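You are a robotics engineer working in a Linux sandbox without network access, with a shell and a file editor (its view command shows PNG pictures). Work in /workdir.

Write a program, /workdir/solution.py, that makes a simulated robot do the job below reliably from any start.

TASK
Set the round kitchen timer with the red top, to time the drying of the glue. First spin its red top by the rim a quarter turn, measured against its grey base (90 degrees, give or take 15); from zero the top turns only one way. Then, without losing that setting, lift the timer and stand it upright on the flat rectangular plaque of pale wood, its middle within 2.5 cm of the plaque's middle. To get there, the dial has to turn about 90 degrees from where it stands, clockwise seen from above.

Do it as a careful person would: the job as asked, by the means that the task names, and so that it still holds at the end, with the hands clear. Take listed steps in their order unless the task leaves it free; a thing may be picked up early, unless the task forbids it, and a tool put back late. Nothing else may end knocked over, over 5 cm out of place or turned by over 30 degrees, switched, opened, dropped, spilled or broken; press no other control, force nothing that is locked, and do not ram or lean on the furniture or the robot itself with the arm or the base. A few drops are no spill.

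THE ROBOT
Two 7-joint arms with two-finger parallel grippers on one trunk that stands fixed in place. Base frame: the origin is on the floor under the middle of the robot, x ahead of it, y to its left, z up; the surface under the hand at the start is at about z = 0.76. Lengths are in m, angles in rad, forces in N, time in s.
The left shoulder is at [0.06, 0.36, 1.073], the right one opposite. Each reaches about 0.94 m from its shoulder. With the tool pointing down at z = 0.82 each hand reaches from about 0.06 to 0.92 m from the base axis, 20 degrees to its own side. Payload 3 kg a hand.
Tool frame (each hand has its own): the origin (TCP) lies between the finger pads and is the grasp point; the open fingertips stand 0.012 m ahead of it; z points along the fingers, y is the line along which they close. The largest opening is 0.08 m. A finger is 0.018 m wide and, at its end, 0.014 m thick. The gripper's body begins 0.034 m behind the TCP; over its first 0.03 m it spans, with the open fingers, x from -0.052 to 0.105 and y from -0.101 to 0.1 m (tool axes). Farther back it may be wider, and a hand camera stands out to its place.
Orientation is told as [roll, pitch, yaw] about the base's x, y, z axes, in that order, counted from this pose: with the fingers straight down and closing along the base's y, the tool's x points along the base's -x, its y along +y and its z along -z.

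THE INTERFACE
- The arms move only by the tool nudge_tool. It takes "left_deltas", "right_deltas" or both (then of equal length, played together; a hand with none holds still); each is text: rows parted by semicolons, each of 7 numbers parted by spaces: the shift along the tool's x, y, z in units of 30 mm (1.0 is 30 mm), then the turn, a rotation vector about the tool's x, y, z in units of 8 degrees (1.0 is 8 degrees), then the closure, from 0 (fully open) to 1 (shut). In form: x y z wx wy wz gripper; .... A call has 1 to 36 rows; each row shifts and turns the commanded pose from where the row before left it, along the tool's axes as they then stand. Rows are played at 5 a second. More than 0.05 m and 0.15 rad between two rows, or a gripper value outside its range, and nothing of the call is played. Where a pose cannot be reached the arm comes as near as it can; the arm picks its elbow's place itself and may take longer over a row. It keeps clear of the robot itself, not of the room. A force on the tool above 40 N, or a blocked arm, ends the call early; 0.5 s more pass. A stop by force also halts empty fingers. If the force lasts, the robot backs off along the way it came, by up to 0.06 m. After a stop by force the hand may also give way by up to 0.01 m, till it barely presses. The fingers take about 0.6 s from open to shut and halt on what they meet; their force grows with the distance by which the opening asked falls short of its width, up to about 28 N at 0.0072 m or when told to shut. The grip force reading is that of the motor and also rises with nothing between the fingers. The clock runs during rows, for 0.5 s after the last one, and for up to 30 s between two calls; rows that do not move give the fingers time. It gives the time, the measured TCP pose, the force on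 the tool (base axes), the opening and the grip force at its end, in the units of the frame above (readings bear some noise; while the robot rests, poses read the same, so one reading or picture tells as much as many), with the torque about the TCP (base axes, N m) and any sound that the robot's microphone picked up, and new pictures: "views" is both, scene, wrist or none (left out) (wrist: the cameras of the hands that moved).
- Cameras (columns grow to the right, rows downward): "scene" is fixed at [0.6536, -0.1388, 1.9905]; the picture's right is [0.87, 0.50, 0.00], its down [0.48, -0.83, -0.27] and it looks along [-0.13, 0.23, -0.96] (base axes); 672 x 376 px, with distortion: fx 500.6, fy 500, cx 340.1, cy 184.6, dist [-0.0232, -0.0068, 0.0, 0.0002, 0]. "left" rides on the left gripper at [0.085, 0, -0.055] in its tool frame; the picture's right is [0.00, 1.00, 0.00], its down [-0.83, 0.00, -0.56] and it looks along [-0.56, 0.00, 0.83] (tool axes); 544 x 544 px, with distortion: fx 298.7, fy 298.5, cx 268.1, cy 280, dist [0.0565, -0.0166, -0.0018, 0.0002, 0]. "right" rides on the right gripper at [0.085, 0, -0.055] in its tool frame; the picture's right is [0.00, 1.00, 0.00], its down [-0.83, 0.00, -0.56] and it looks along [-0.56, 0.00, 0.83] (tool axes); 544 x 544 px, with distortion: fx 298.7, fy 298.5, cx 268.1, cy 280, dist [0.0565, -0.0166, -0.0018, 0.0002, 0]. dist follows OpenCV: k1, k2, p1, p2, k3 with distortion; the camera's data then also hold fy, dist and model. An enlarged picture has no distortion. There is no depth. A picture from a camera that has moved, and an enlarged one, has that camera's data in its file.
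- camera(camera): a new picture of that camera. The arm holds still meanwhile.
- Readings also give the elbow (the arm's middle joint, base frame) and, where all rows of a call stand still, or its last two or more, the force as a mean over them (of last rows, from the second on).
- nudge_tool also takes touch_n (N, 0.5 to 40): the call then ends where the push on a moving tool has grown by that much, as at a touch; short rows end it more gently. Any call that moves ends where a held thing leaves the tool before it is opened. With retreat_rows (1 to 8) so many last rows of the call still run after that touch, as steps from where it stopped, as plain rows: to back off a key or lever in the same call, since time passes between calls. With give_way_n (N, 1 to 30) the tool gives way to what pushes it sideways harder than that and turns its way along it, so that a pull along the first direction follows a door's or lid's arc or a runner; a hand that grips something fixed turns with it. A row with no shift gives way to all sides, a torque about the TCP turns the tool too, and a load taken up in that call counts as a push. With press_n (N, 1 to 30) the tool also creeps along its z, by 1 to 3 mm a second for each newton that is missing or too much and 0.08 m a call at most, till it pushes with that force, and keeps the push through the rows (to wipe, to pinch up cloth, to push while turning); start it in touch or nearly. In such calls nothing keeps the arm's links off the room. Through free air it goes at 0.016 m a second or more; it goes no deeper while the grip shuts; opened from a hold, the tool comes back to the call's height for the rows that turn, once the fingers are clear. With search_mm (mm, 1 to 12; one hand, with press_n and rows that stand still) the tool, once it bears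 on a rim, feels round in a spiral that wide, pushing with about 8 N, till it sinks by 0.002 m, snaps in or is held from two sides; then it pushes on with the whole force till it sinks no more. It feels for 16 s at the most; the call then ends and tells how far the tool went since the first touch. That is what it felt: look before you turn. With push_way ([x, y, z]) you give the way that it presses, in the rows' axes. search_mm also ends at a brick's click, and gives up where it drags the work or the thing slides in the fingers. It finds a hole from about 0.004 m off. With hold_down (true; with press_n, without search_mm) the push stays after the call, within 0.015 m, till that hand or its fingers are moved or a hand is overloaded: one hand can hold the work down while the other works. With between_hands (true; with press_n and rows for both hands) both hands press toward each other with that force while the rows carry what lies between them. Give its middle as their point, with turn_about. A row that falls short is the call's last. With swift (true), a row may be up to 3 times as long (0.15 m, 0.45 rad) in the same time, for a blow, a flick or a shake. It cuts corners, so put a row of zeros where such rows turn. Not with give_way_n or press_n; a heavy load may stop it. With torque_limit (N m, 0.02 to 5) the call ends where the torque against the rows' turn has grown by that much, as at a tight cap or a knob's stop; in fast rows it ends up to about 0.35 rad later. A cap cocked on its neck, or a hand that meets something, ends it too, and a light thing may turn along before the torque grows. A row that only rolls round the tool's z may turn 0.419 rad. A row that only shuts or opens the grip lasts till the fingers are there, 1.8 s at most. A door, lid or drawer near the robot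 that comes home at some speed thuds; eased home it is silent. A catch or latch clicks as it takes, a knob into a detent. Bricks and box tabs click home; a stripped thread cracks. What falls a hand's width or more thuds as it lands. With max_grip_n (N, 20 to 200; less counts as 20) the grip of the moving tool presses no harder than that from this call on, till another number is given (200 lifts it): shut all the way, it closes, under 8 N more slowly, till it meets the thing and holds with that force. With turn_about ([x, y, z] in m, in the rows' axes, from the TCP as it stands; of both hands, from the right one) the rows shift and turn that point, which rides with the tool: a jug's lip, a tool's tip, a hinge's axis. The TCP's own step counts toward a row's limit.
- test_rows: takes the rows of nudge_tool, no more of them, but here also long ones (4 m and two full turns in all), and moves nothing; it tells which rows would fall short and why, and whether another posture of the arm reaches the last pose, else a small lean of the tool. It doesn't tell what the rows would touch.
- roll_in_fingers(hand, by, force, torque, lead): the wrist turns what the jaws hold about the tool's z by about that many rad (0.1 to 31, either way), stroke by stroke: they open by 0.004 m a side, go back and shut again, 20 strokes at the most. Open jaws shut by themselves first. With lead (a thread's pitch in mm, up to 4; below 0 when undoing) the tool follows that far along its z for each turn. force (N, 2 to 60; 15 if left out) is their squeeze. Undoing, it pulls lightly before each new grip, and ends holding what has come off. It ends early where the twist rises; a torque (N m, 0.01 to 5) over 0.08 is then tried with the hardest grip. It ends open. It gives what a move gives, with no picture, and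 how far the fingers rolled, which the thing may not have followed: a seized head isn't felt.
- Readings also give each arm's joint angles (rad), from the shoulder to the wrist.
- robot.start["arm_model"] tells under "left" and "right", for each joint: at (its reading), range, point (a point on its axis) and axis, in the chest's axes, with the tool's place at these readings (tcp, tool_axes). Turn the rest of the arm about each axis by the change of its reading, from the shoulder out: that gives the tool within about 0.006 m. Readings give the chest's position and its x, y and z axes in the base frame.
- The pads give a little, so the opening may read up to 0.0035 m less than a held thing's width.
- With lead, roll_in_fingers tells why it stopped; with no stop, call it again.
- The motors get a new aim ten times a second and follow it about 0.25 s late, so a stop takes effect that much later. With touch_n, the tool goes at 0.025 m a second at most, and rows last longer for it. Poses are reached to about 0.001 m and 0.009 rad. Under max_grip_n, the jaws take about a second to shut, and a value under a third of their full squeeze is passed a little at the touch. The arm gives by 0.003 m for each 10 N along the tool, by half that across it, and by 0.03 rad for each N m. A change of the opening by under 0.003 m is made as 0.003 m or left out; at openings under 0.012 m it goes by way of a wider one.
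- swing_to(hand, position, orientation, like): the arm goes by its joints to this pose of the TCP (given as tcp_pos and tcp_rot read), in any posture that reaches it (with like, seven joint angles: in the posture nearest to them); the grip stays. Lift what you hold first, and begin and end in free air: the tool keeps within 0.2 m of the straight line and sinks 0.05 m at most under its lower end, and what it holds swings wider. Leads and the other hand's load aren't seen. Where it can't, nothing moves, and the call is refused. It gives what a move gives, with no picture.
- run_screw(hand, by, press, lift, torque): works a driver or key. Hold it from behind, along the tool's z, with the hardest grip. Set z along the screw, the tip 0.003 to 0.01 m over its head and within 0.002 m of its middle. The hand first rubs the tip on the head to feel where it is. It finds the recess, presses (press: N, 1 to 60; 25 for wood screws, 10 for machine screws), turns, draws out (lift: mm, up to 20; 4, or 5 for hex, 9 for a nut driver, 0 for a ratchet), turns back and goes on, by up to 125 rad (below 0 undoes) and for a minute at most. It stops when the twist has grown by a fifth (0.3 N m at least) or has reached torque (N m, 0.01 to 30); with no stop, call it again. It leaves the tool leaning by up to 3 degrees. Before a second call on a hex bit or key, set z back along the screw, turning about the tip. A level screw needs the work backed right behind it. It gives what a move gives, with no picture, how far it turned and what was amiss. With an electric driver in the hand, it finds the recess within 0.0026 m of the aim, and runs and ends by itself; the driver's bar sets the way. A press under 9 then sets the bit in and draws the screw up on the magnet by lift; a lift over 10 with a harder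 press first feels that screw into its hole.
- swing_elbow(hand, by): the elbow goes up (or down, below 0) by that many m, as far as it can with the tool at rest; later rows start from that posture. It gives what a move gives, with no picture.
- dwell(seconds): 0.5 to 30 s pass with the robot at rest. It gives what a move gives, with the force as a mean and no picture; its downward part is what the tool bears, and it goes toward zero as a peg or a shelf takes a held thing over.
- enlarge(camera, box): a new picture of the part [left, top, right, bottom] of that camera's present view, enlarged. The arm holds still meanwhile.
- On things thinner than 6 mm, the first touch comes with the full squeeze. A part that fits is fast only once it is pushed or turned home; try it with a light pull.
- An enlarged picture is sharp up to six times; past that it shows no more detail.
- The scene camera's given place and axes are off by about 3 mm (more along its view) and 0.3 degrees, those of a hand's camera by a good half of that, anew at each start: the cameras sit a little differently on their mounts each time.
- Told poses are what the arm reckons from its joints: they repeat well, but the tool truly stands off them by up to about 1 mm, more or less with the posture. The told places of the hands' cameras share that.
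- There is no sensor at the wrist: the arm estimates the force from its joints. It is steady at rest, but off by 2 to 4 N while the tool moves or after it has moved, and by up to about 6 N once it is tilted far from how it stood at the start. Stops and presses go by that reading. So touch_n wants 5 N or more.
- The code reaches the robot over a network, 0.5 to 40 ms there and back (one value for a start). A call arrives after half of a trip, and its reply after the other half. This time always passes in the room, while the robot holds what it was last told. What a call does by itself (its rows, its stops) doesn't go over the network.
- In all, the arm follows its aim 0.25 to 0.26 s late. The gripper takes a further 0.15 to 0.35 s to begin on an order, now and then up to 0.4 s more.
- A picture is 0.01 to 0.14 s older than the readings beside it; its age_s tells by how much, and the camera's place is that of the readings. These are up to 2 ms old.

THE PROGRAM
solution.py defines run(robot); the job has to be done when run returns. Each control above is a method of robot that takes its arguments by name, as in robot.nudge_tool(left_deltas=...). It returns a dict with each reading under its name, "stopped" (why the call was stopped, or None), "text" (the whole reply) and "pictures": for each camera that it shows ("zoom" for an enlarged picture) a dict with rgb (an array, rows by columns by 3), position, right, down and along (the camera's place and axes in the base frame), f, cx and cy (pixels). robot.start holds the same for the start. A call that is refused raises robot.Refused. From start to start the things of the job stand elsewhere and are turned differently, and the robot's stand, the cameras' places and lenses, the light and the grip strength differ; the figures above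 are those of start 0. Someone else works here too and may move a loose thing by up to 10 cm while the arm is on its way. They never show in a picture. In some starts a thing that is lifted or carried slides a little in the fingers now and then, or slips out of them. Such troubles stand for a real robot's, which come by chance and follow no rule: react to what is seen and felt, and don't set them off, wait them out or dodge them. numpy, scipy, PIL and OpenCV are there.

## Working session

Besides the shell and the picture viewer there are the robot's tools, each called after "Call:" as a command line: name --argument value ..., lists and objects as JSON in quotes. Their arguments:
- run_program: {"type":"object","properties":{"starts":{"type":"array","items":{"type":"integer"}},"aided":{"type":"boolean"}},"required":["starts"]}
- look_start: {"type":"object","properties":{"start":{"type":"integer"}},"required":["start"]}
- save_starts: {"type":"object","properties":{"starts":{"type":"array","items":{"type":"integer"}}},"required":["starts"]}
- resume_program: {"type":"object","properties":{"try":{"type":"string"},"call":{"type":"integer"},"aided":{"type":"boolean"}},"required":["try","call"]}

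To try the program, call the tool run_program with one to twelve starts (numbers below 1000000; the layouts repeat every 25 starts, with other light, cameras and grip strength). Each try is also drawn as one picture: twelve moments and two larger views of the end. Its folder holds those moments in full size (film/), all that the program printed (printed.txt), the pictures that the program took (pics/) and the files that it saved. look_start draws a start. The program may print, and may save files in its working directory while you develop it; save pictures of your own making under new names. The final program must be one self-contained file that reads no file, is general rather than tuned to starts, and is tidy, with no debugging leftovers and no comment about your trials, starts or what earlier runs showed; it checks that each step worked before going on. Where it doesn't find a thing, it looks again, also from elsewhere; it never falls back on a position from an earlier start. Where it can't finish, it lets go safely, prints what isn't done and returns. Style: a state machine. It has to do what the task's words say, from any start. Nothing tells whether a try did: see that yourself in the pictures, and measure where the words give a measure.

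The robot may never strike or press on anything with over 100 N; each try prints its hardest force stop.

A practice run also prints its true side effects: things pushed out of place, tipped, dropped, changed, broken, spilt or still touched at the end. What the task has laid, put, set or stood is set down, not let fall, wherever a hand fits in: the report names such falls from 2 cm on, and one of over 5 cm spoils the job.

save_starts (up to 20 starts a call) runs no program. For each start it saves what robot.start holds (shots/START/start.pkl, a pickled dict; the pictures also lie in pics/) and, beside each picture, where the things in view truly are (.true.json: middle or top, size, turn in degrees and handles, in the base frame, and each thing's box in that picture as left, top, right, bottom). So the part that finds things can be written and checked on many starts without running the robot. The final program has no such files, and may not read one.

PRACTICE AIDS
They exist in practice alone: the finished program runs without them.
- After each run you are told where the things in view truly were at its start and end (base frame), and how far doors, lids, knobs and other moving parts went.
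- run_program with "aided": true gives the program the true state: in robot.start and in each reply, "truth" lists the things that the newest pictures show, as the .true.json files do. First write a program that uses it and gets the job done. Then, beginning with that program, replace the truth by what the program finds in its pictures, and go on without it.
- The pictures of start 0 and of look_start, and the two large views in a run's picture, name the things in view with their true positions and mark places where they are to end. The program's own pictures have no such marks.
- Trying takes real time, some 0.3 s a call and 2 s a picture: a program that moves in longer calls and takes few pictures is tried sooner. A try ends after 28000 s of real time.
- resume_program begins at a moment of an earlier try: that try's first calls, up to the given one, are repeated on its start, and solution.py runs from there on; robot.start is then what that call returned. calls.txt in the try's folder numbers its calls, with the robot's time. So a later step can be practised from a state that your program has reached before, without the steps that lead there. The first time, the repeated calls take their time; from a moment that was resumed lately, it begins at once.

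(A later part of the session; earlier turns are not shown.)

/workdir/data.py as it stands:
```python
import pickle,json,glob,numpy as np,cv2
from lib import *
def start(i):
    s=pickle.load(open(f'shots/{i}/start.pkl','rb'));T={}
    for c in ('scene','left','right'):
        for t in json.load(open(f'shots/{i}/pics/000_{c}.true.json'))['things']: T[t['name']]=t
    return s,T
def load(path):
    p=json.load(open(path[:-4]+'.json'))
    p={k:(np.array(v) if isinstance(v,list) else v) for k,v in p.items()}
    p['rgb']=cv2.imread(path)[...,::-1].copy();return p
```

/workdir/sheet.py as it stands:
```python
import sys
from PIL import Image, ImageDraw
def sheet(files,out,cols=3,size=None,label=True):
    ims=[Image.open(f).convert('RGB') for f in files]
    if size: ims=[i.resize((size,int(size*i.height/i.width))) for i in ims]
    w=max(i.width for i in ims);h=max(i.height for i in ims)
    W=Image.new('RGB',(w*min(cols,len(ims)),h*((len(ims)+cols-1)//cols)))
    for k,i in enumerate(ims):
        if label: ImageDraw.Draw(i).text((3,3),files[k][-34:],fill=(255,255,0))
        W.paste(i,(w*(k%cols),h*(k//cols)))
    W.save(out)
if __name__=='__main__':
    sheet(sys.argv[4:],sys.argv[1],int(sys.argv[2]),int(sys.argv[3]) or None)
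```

View /workdir/pics/wm.png

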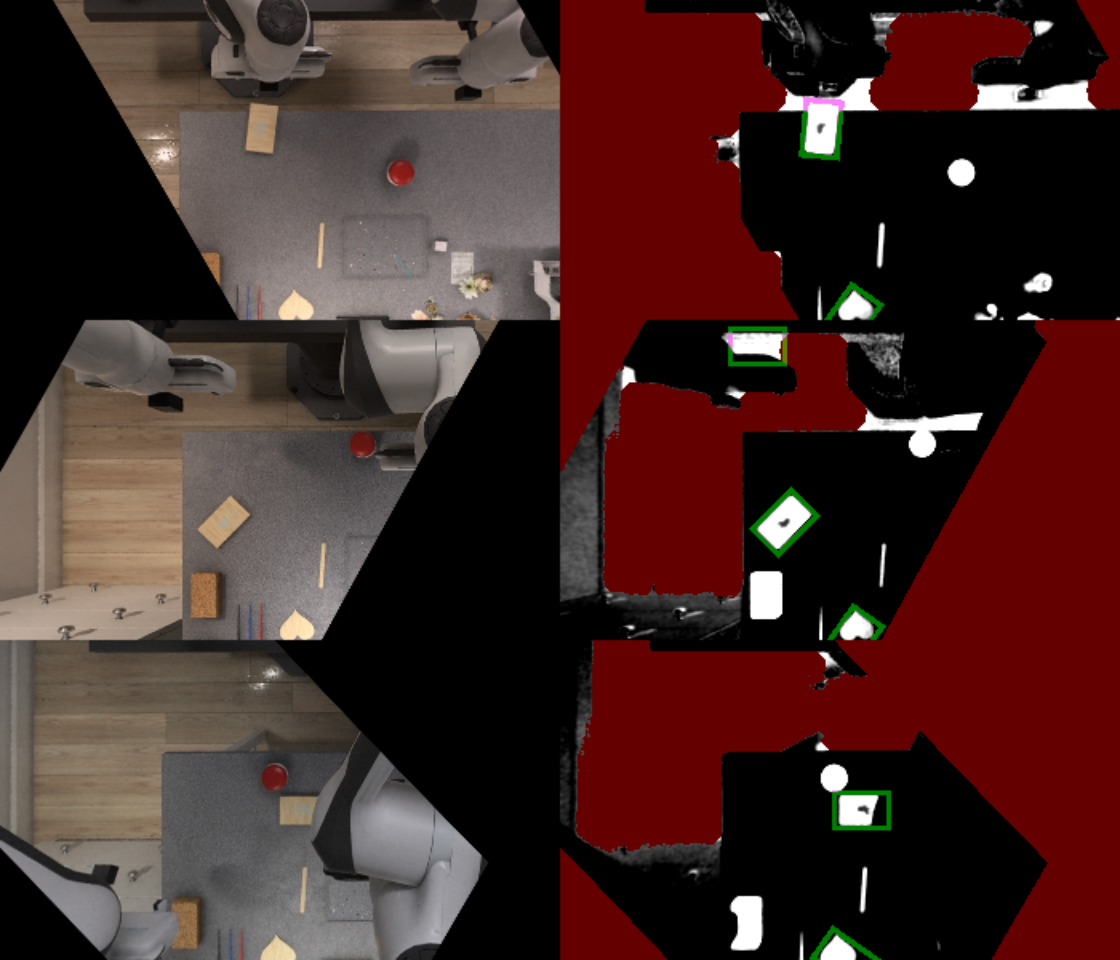

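```bash
cd /workdir && cat > tv6.py <<'E'
from data import *
for i in range(25):
    s,T=start(i);t=np.array(T['kitchen timer']['centre'][:2]);p=np.array(T['wooden plaque']['centre'][:2])
    d=[[np.linalg.norm(q-[0.06,0.36*g]) for q in (t,p)] for g in (1,-1)]
    others=[(n[:10],round(float(np.linalg.norm(np.array(v['centre'][:2])-t)),2)) for n,v in T.items() if 'centre' in v and n not in('dial','kitchen timer')]
    print(i,t,p,np.round(d,2).tolist(),'minmax %.2f'%min(map(max,d)),T['dial'].get('now'),others)
E
python3 tv6.py; grep -v truth runs/007_start0/solution.py | sed -n '52,100p'
```

```text
0 [0.581 0.292] [ 0.465 -0.042] [[0.53, 0.57], [0.83, 0.51]] minmax 0.57 0.0 [('wooden pla', 0.35), ('glass mixi', 0.18), ('low spacer', 0.21)]
1 [0.461 0.021] [ 0.468 -0.149] [[0.53, 0.65], [0.55, 0.46]] minmax 0.55 0.0 [('wooden pla', 0.17), ('glass mixi', 0.28), ('wooden cra', 0.2), ('sanding bl', 0.37), ('low spacer', 0.39), ('black fine', 0.41), ('pen cap', 0.39), ('sprig of p', 0.45), ('peach dais', 0.52), ('rolled pap', 0.47), ('large wood', 0.35), ('white rose', 0.5), ('vintage la', 0.47)]
2 [0.513 0.145] [ 0.526 -0.094] [[0.5, 0.65], [0.68, 0.54]] minmax 0.65 0.0 [('wooden pla', 0.24), ('low spacer', 0.32), ('glass mixi', 0.26), ('vintage la', 0.41), ('coral ranu', 0.46), ('white dais', 0.45), ('sprig of p', 0.43), ('sanding bl', 0.49), ('wooden cra', 0.26), ('rolled pap', 0.45)]
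3 [0.402 0.185] [ 0.577 -0.124] [[0.38, 0.71], [0.64, 0.57]] minmax 0.64 0.0 [('wooden pla', 0.36), ('low spacer', 0.38), ('sanding bl', 0.53), ('glass mixi', 0.32), ('vintage la', 0.46), ('coral ranu', 0.52), ('white dais', 0.51), ('wooden cra', 0.32), ('sprig of p', 0.49), ('rolled pap', 0.51), ('tall suppo', 0.65)]
4 [0.472 0.03 ] [ 0.545 -0.099] [[0.53, 0.67], [0.57, 0.55]] minmax 0.57 0.0 [('wooden pla', 0.15), ('glass mixi', 0.31), ('low spacer', 0.4), ('wooden cra', 0.24), ('vintage la', 0.48), ('sprig of p', 0.48), ('rolled pap', 0.5), ('white dais', 0.52), ('coral ranu', 0.54), ('peach dais', 0.5), ('black fine', 0.44), ('white rose', 0.53), ('pen cap', 0.43), ('sanding bl', 0.4)]
5 [0.495 0.313] [ 0.553 -0.072] [[0.44, 0.66], [0.8, 0.57]] minmax 0.66 0.0 [('wooden pla', 0.39), ('wooden cra', 0.34), ('glass mixi', 0.27), ('sanding bl', 0.6), ('large wood', 0.5), ('low spacer', 0.28)]
6 [0.494 0.307] [ 0.525 -0.037] [[0.44, 0.61], [0.8, 0.57]] minmax 0.61 0.0 [('wooden pla', 0.35), ('low spacer', 0.19), ('wooden cra', 0.26), ('sanding bl', 0.54), ('glass mixi', 0.17), ('vintage la', 0.27), ('coral ranu', 0.33), ('large wood', 0.41), ('white dais', 0.32), ('sprig of p', 0.31), ('rolled pap', 0.33), ('art brush', 0.56)]
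7 [0.533 0.218] [ 0.633 -0.05 ] [[0.49, 0.7], [0.75, 0.65]] minmax 0.70 0.0 [('wooden pla', 0.29), ('sanding bl', 0.54), ('wooden cra', 0.28), ('low spacer', 0.27), ('vintage la', 0.35), ('coral ranu', 0.4), ('tall suppo', 0.53)]
8 [0.46  0.198] [ 0.584 -0.134] [[0.43, 0.72], [0.69, 0.57]] minmax 0.69 0.0 [('wooden pla', 0.35), ('low spacer', 0.3), ('vintage la', 0.38), ('coral ranu', 0.43), ('white dais', 0.42), ('glass mixi', 0.25), ('sprig of p', 0.41), ('sanding bl', 0.53), ('rolled pap', 0.43), ('piano lid', 0.61), ('peach dais', 0.49), ('wooden cra', 0.29), ('model pian', 0.6), ('white rose', 0.46)]
9 [ 0.468 -0.007] [0.561 0.057] [[0.55, 0.59], [0.54, 0.65]] minmax 0.59 0.0 [('wooden pla', 0.11), ('glass mixi', 0.37), ('low spacer', 0.46), ('sanding bl', 0.43), ('vintage la', 0.55), ('wooden cra', 0.3), ('sprig of p', 0.54), ('white dais', 0.59), ('coral ranu', 0.6), ('rolled pap', 0.56), ('peach dais', 0.64), ('white rose', 0.59), ('black fine', 0.51)]
10 [0.462 0.213] [ 0.65 -0.14] [[0.43, 0.77], [0.7, 0.63]] minmax 0.70 0.0 [('wooden pla', 0.4), ('sanding bl', 0.54), ('wooden cra', 0.32), ('glass mixi', 0.31), ('low spacer', 0.35), ('large wood', 0.48)]
11 [0.46  0.143] [ 0.426 -0.049] [[0.46, 0.55], [0.64, 0.48]] minmax 0.55 0.0 [('wooden pla', 0.19), ('sanding bl', 0.49), ('low spacer', 0.33), ('glass mixi', 0.26), ('vintage la', 0.41), ('wooden cra', 0.27), ('coral ranu', 0.47), ('white dais', 0.45), ('large wood', 0.43), ('sprig of p', 0.43), ('art brush', 0.52), ('rolled pap', 0.45)]
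12 [0.64  0.031] [0.468 0.032] [[0.67, 0.52], [0.7, 0.57]] minmax 0.67 0.0 [('wooden pla', 0.17), ('low spacer', 0.34), ('sanding bl', 0.32), ('glass mixi', 0.22), ('vintage la', 0.42), ('coral ranu', 0.48), ('white dais', 0.45), ('sprig of p', 0.39), ('rolled pap', 0.41), ('wooden cra', 0.12), ('tall suppo', 0.64), ('white rose', 0.44), ('peach dais', 0.49)]
13 [0.487 0.284] [ 0.426 -0.028] [[0.43, 0.53], [0.77, 0.49]] minmax 0.53 0.0 [('wooden pla', 0.32), ('wooden cra', 0.32), ('low spacer', 0.24), ('large wood', 0.47), ('sanding bl', 0.59), ('vintage la', 0.31), ('glass mixi', 0.24), ('coral ranu', 0.36), ('pen cap', 0.44), ('white dais', 0.36), ('art brush', 0.62), ('black fine', 0.42)]
14 [0.527 0.111] [ 0.475 -0.176] [[0.53, 0.68], [0.66, 0.45]] minmax 0.66 0.0 [('wooden pla', 0.29), ('low spacer', 0.27), ('vintage la', 0.35), ('glass mixi', 0.19), ('coral ranu', 0.41), ('white dais', 0.39), ('sprig of p', 0.36), ('sanding bl', 0.47), ('wooden cra', 0.21), ('rolled pap', 0.38), ('tall suppo', 0.55), ('peach dais', 0.4), ('white rose', 0.41)]
15 [0.54  0.098] [ 0.52  -0.083] [[0.55, 0.64], [0.66, 0.54]] minmax 0.64 0.0 [('wooden pla', 0.18), ('sanding bl', 0.37), ('sponge', 0.5), ('art brush', 0.41), ('glass mixi', 0.24), ('wooden cra', 0.17), ('large wood', 0.32), ('low spacer', 0.35)]
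16 [ 0.549 -0.093] [ 0.441 -0.248] [[0.67, 0.72], [0.56, 0.4]] minmax 0.56 0.0 [('wooden pla', 0.19), ('wooden cra', 0.19), ('glass mixi', 0.31), ('sanding bl', 0.3), ('low spacer', 0.43)]
17 [0.541 0.092] [ 0.566 -0.044] [[0.55, 0.65], [0.66, 0.6]] minmax 0.65 0.0 [('wooden pla', 0.14), ('glass mixi', 0.18), ('sanding bl', 0.37), ('low spacer', 0.29), ('wooden cra', 0.12), ('vintage la', 0.37), ('sprig of p', 0.35), ('white dais', 0.4), ('rolled pap', 0.37), ('large wood', 0.29), ('coral ranu', 0.42), ('art brush', 0.4), ('black fine', 0.31)]
18 [ 0.653 -0.021] [ 0.604 -0.239] [[0.7, 0.81], [0.68, 0.56]] minmax 0.68 0.0 [('wooden pla', 0.22), ('glass mixi', 0.22), ('sanding bl', 0.31), ('wooden cra', 0.11), ('low spacer', 0.34)]
19 [0.57  0.228] [ 0.426 -0.125] [[0.53, 0.61], [0.78, 0.43]] minmax 0.61 0.0 [('wooden pla', 0.38), ('low spacer', 0.19), ('glass mixi', 0.14), ('sanding bl', 0.5), ('vintage la', 0.27), ('wooden cra', 0.22), ('coral ranu', 0.33), ('white dais', 0.32), ('sprig of p', 0.3), ('rolled pap', 0.32), ('large wood', 0.37), ('white rose', 0.35)]
20 [0.522 0.205] [ 0.568 -0.172] [[0.49, 0.74], [0.73, 0.54]] minmax 0.73 0.0 [('wooden pla', 0.38), ('low spacer', 0.24), ('glass mixi', 0.19), ('vintage la', 0.32), ('sanding bl', 0.51), ('wooden cra', 0.24), ('white dais', 0.37), ('coral ranu', 0.38), ('sprig of p', 0.35), ('rolled pap', 0.37), ('peach dais', 0.43), ('white rose', 0.4), ('black fine', 0.37)]
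21 [ 0.454 -0.089] [ 0.588 -0.251] [[0.6, 0.81], [0.48, 0.54]] minmax 0.54 0.0 [('wooden pla', 0.21), ('wooden cra', 0.27), ('sanding bl', 0.38)]
22 [0.5   0.299] [ 0.43  -0.165] [[0.44, 0.64], [0.79, 0.42]] minmax 0.64 0.0 [('wooden pla', 0.47), ('low spacer', 0.17), ('wooden cra', 0.29), ('glass mixi', 0.18), ('vintage la', 0.25), ('sanding bl', 0.58), ('coral ranu', 0.3), ('white dais', 0.3), ('sprig of p', 0.3), ('large wood', 0.44), ('tall suppo', 0.42), ('rolled pap', 0.32), ('peach dais', 0.37), ('white rose', 0.35)]
23 [ 0.656 -0.087] [ 0.504 -0.156] [[0.74, 0.68], [0.66, 0.49]] minmax 0.66 0.0 [('wooden pla', 0.17), ('glass mixi', 0.32), ('wooden cra', 0.18), ('low spacer', 0.45), ('vintage la', 0.52), ('black fine', 0.38), ('pen cap', 0.35), ('sprig of p', 0.48), ('large wood', 0.26)]
24 [0.357 0.061] [ 0.503 -0.128] [[0.42, 0.66], [0.52, 0.5]] minmax 0.52 0.0 [('wooden pla', 0.24), ('sanding bl', 0.47), ('glass mixi', 0.34), ('low spacer', 0.42), ('wooden cra', 0.3), ('vintage la', 0.5), ('sprig of p', 0.52), ('art brush', 0.55), ('sponge', 0.62), ('large wood', 0.46), ('rolled pap', 0.54), ('black fine', 0.5), ('white dais', 0.55)]
        for z in (0.92,0.87,0.85,0.85):
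            o=A.go([c[0],c[1],z],tool_R([0,0,1.6]),views='wrist')
        A.go([c[0],c[1],0.812],step=0.02)
        o=A.go(A.p,g=1,hold=3,max_grip_n=200,views='wrist')
        for k,(pn,rs) in enumerate([(18,0.02),(18,0.06),(18,0.14),(18,0.3),(27,0.02),(27,0.06),(27,0.14),(27,0.3)]):
            o=robot.nudge_tool(left_deltas=';'.join(['0 0 0 0 0 0 1']*8),press_n=pn,hold_down=True)
            n=int(np.ceil(np.radians(30)/rs))
            try:
                o=robot.nudge_tool(left_deltas=';'.join(['0 0 0 0 0 %.4f 1'%(30/8/n)]*n),press_n=pn,hold_down=True,views='wrist')
            except robot.Refused as e:
                out.append(str(e));continue
            out.append(f"press {pn} step {rs} t {o['time']} dial {d-d0:.1f} base {(b0-b+180)%360-180} F {o['left_contact_force']} z {o['left_tcp_pos']} grip {o['left_gripper_force']} {o['stopped']}")
            d0,b0=d,b
    print('\n'.join(out))
```

```bash
cd /workdir && python3 sheet.py pics/s.png 3 440 runs/008_start0/pics/{003_left,026_zoom,030_left,037_left,039_left,041_left}.png; cat runs/008_start0/calls.txt | cut -c1-150 | tail -14; python3 -c "
import pickle
r=pickle.load(open('runs/008_start0/rec.pkl','rb'))
for t,o in r:
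    if t in('down','shut'):print(t,{k:v for k,v in o.items() if k not in('pictures','truth')})
    if t=='zoom':k=list(o.keys())
print(k)"
```

```text
22 30.2 s enlarge
23 34.0 s nudge_tool
24 37.2 s nudge_tool
25 38.5 s nudge_tool
26 39.6 s nudge_tool
27 41.3 s nudge_tool
28 42.4 s nudge_tool
29 42.5 s camera
30 44.6 s nudge_tool
31 46.7 s nudge_tool
32 48.8 s nudge_tool
33 49.9 s nudge_tool
34 51.1 s nudge_tool
35 52.0 s nudge_tool
shut {'stopped': None, 'text': "time: 41.3\nleft_tcp_pos: [0.5805, 0.2922, 0.7946]\nleft_tcp_rot: [-0.001, 0.002, -0.134]\nleft_contact_force: [-1.7, 0.9, 1.4]\nleft_mean force: [-1.71, 0.8, 1.47]\nleft_wrist_torque: [-0.04, -0.11, 0.05]\nleft_finger_gap: 0.0612\nleft_gripper_force: 27.8\nleft_joint angles: [0.042, 0.447, 0.077, 2.292, -0.082, 0.405, 0.052]\nleft_elbow: [0.2701, 0.3449, 1.322]\nright_tcp_pos: [0.3302, -0.5001, 1.1002]\nright_tcp_rot: [0.0, 0.004, 0.801]\nright_contact_force: [0.3, -1.3, 0.4]\nright_mean force: [0.36, -1.26, 0.38]\nright_wrist_torque: [0.07, 0.14, -0.09]\nright_finger_gap: 0.0801\nright_gripper_force: 0.1\nright_joint angles: [0.251, -0.991, -0.583, 2.677, -0.489, 1.395, -0.803]\nright_elbow: [-0.1482, -0.46, 1.304]\nleft joints allow a turn about the tool's z of: [4.363, -2.793]\nchest position: [-0.0, -0.0001, 1.0731]\nchest axes: [[1.0, 0.0, 0.0], [0.0, 1.0, 0.0], [0.0, 0.0, 1.0]]", 'time': 41.3, 'left_tcp_pos': [0.5805, 0.2922, 0.7946], 'left_tcp_rot': [-0.001, 0.002, -0.134], 'left_contact_force': [-1.7, 0.9, 1.4], 'left_mean force': [-1.71, 0.8, 1.47], 'left_wrist_torque': [-0.04, -0.11, 0.05], 'left_finger_gap': 0.0612, 'left_gripper_force': 27.8, 'left_joint angles': [0.042, 0.447, 0.077, 2.292, -0.082, 0.405, 0.052], 'left_elbow': [0.2701, 0.3449, 1.322], 'right_tcp_pos': [0.3302, -0.5001, 1.1002],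 'right_tcp_rot': [0.0, 0.004, 0.801], 'right_contact_force': [0.3, -1.3, 0.4], 'right_mean force': [0.36, -1.26, 0.38], 'right_wrist_torque': [0.07, 0.14, -0.09], 'right_finger_gap': 0.0801, 'right_gripper_force': 0.1, 'right_joint angles': [0.251, -0.991, -0.583, 2.677, -0.489, 1.395, -0.803], 'right_elbow': [-0.1482, -0.46, 1.304], "left joints allow a turn about the tool's z of": [4.363, -2.793], 'chest position': [-0.0, -0.0001, 1.0731], 'chest axes': [[1.0, 0.0, 0.0], [0.0, 1.0, 0.0], [0.0, 0.0, 1.0]]}
down {'stopped': "stopped in row 7 (left hand): the force on the tool changed by as much as was asked; the commanded pose now lies on the row's line, as far along as the tool got", 'text': "time: 48.8\nleft_tcp_pos: [0.465, -0.0435, 0.8036]\nleft_tcp_rot: [0.0, 0.0, -0.134]\nleft_contact_force: [-0.9, 0.2, 1.5]\nleft_wrist_torque: [0.07, -0.01, 0.25]\nleft_finger_gap: 0.0612\nleft_gripper_force: 28.1\nleft_joint angles: [0.606, 0.52, 0.168, 2.126, -0.173, 0.506, 0.768]\nleft_elbow: [0.2391, 0.219, 1.3069]\nright_tcp_pos: [0.3302, -0.5001, 1.1002]\nright_tcp_rot: [0.0, 0.004, 0.801]\nright_contact_force: [0.5, -1.0, 0.1]\nright_wrist_torque: [0.11, 0.16, 0.01]\nright_finger_gap: 0.0801\nright_gripper_force: 0.1\nright_joint angles: [0.251, -0.991, -0.583, 2.677, -0.489, 1.395, -0.803]\nright_elbow: [-0.1482, -0.46, 1.304]\nleft joints allow a turn about the tool's z of: [5.061, -2.094]\nchest position: [-0.0, -0.0001, 1.0731]\nchest axes: [[1.0, 0.0, 0.0], [0.0, 1.0, 0.0], [0.0, 0.0, 1.0]]\nstopped in row 7 (left hand): the force on the tool changed by as much as was asked; the commanded pose now lies on the row's line, as far along as the tool got", 'time': 48.8, 'left_tcp_pos': [0.465, -0.0435, 0.8036], 'left_tcp_rot': [0.0, 0.0, -0.134], 'left_contact_force': [-0.9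, 0.2, 1.5], 'left_wrist_torque': [0.07, -0.01, 0.25], 'left_finger_gap': 0.0612, 'left_gripper_force': 28.1, 'left_joint angles': [0.606, 0.52, 0.168, 2.126, -0.173, 0.506, 0.768], 'left_elbow': [0.2391, 0.219, 1.3069], 'right_tcp_pos': [0.3302, -0.5001, 1.1002], 'right_tcp_rot': [0.0, 0.004, 0.801], 'right_contact_force': [0.5, -1.0, 0.1], 'right_wrist_torque': [0.11, 0.16, 0.01], 'right_finger_gap': 0.0801, 'right_gripper_force': 0.1, 'right_joint angles': [0.251, -0.991, -0.583, 2.677, -0.489, 1.395, -0.803], 'right_elbow': [-0.1482, -0.46, 1.304], "left joints allow a turn about the tool's z of": [5.061, -2.094], 'chest position': [-0.0, -0.0001, 1.0731], 'chest axes': [[1.0, 0.0, 0.0], [0.0, 1.0, 0.0], [0.0, 0.0, 1.0]], 'stopped in row 7 (left hand)': "the force on the tool changed by as much as was asked; the commanded pose now lies on the row's line, as far along as the tool got"}
['stopped', 'text', '2.57 times; it has an f, cx and cy of its own', 'truth', 'pictures']
```

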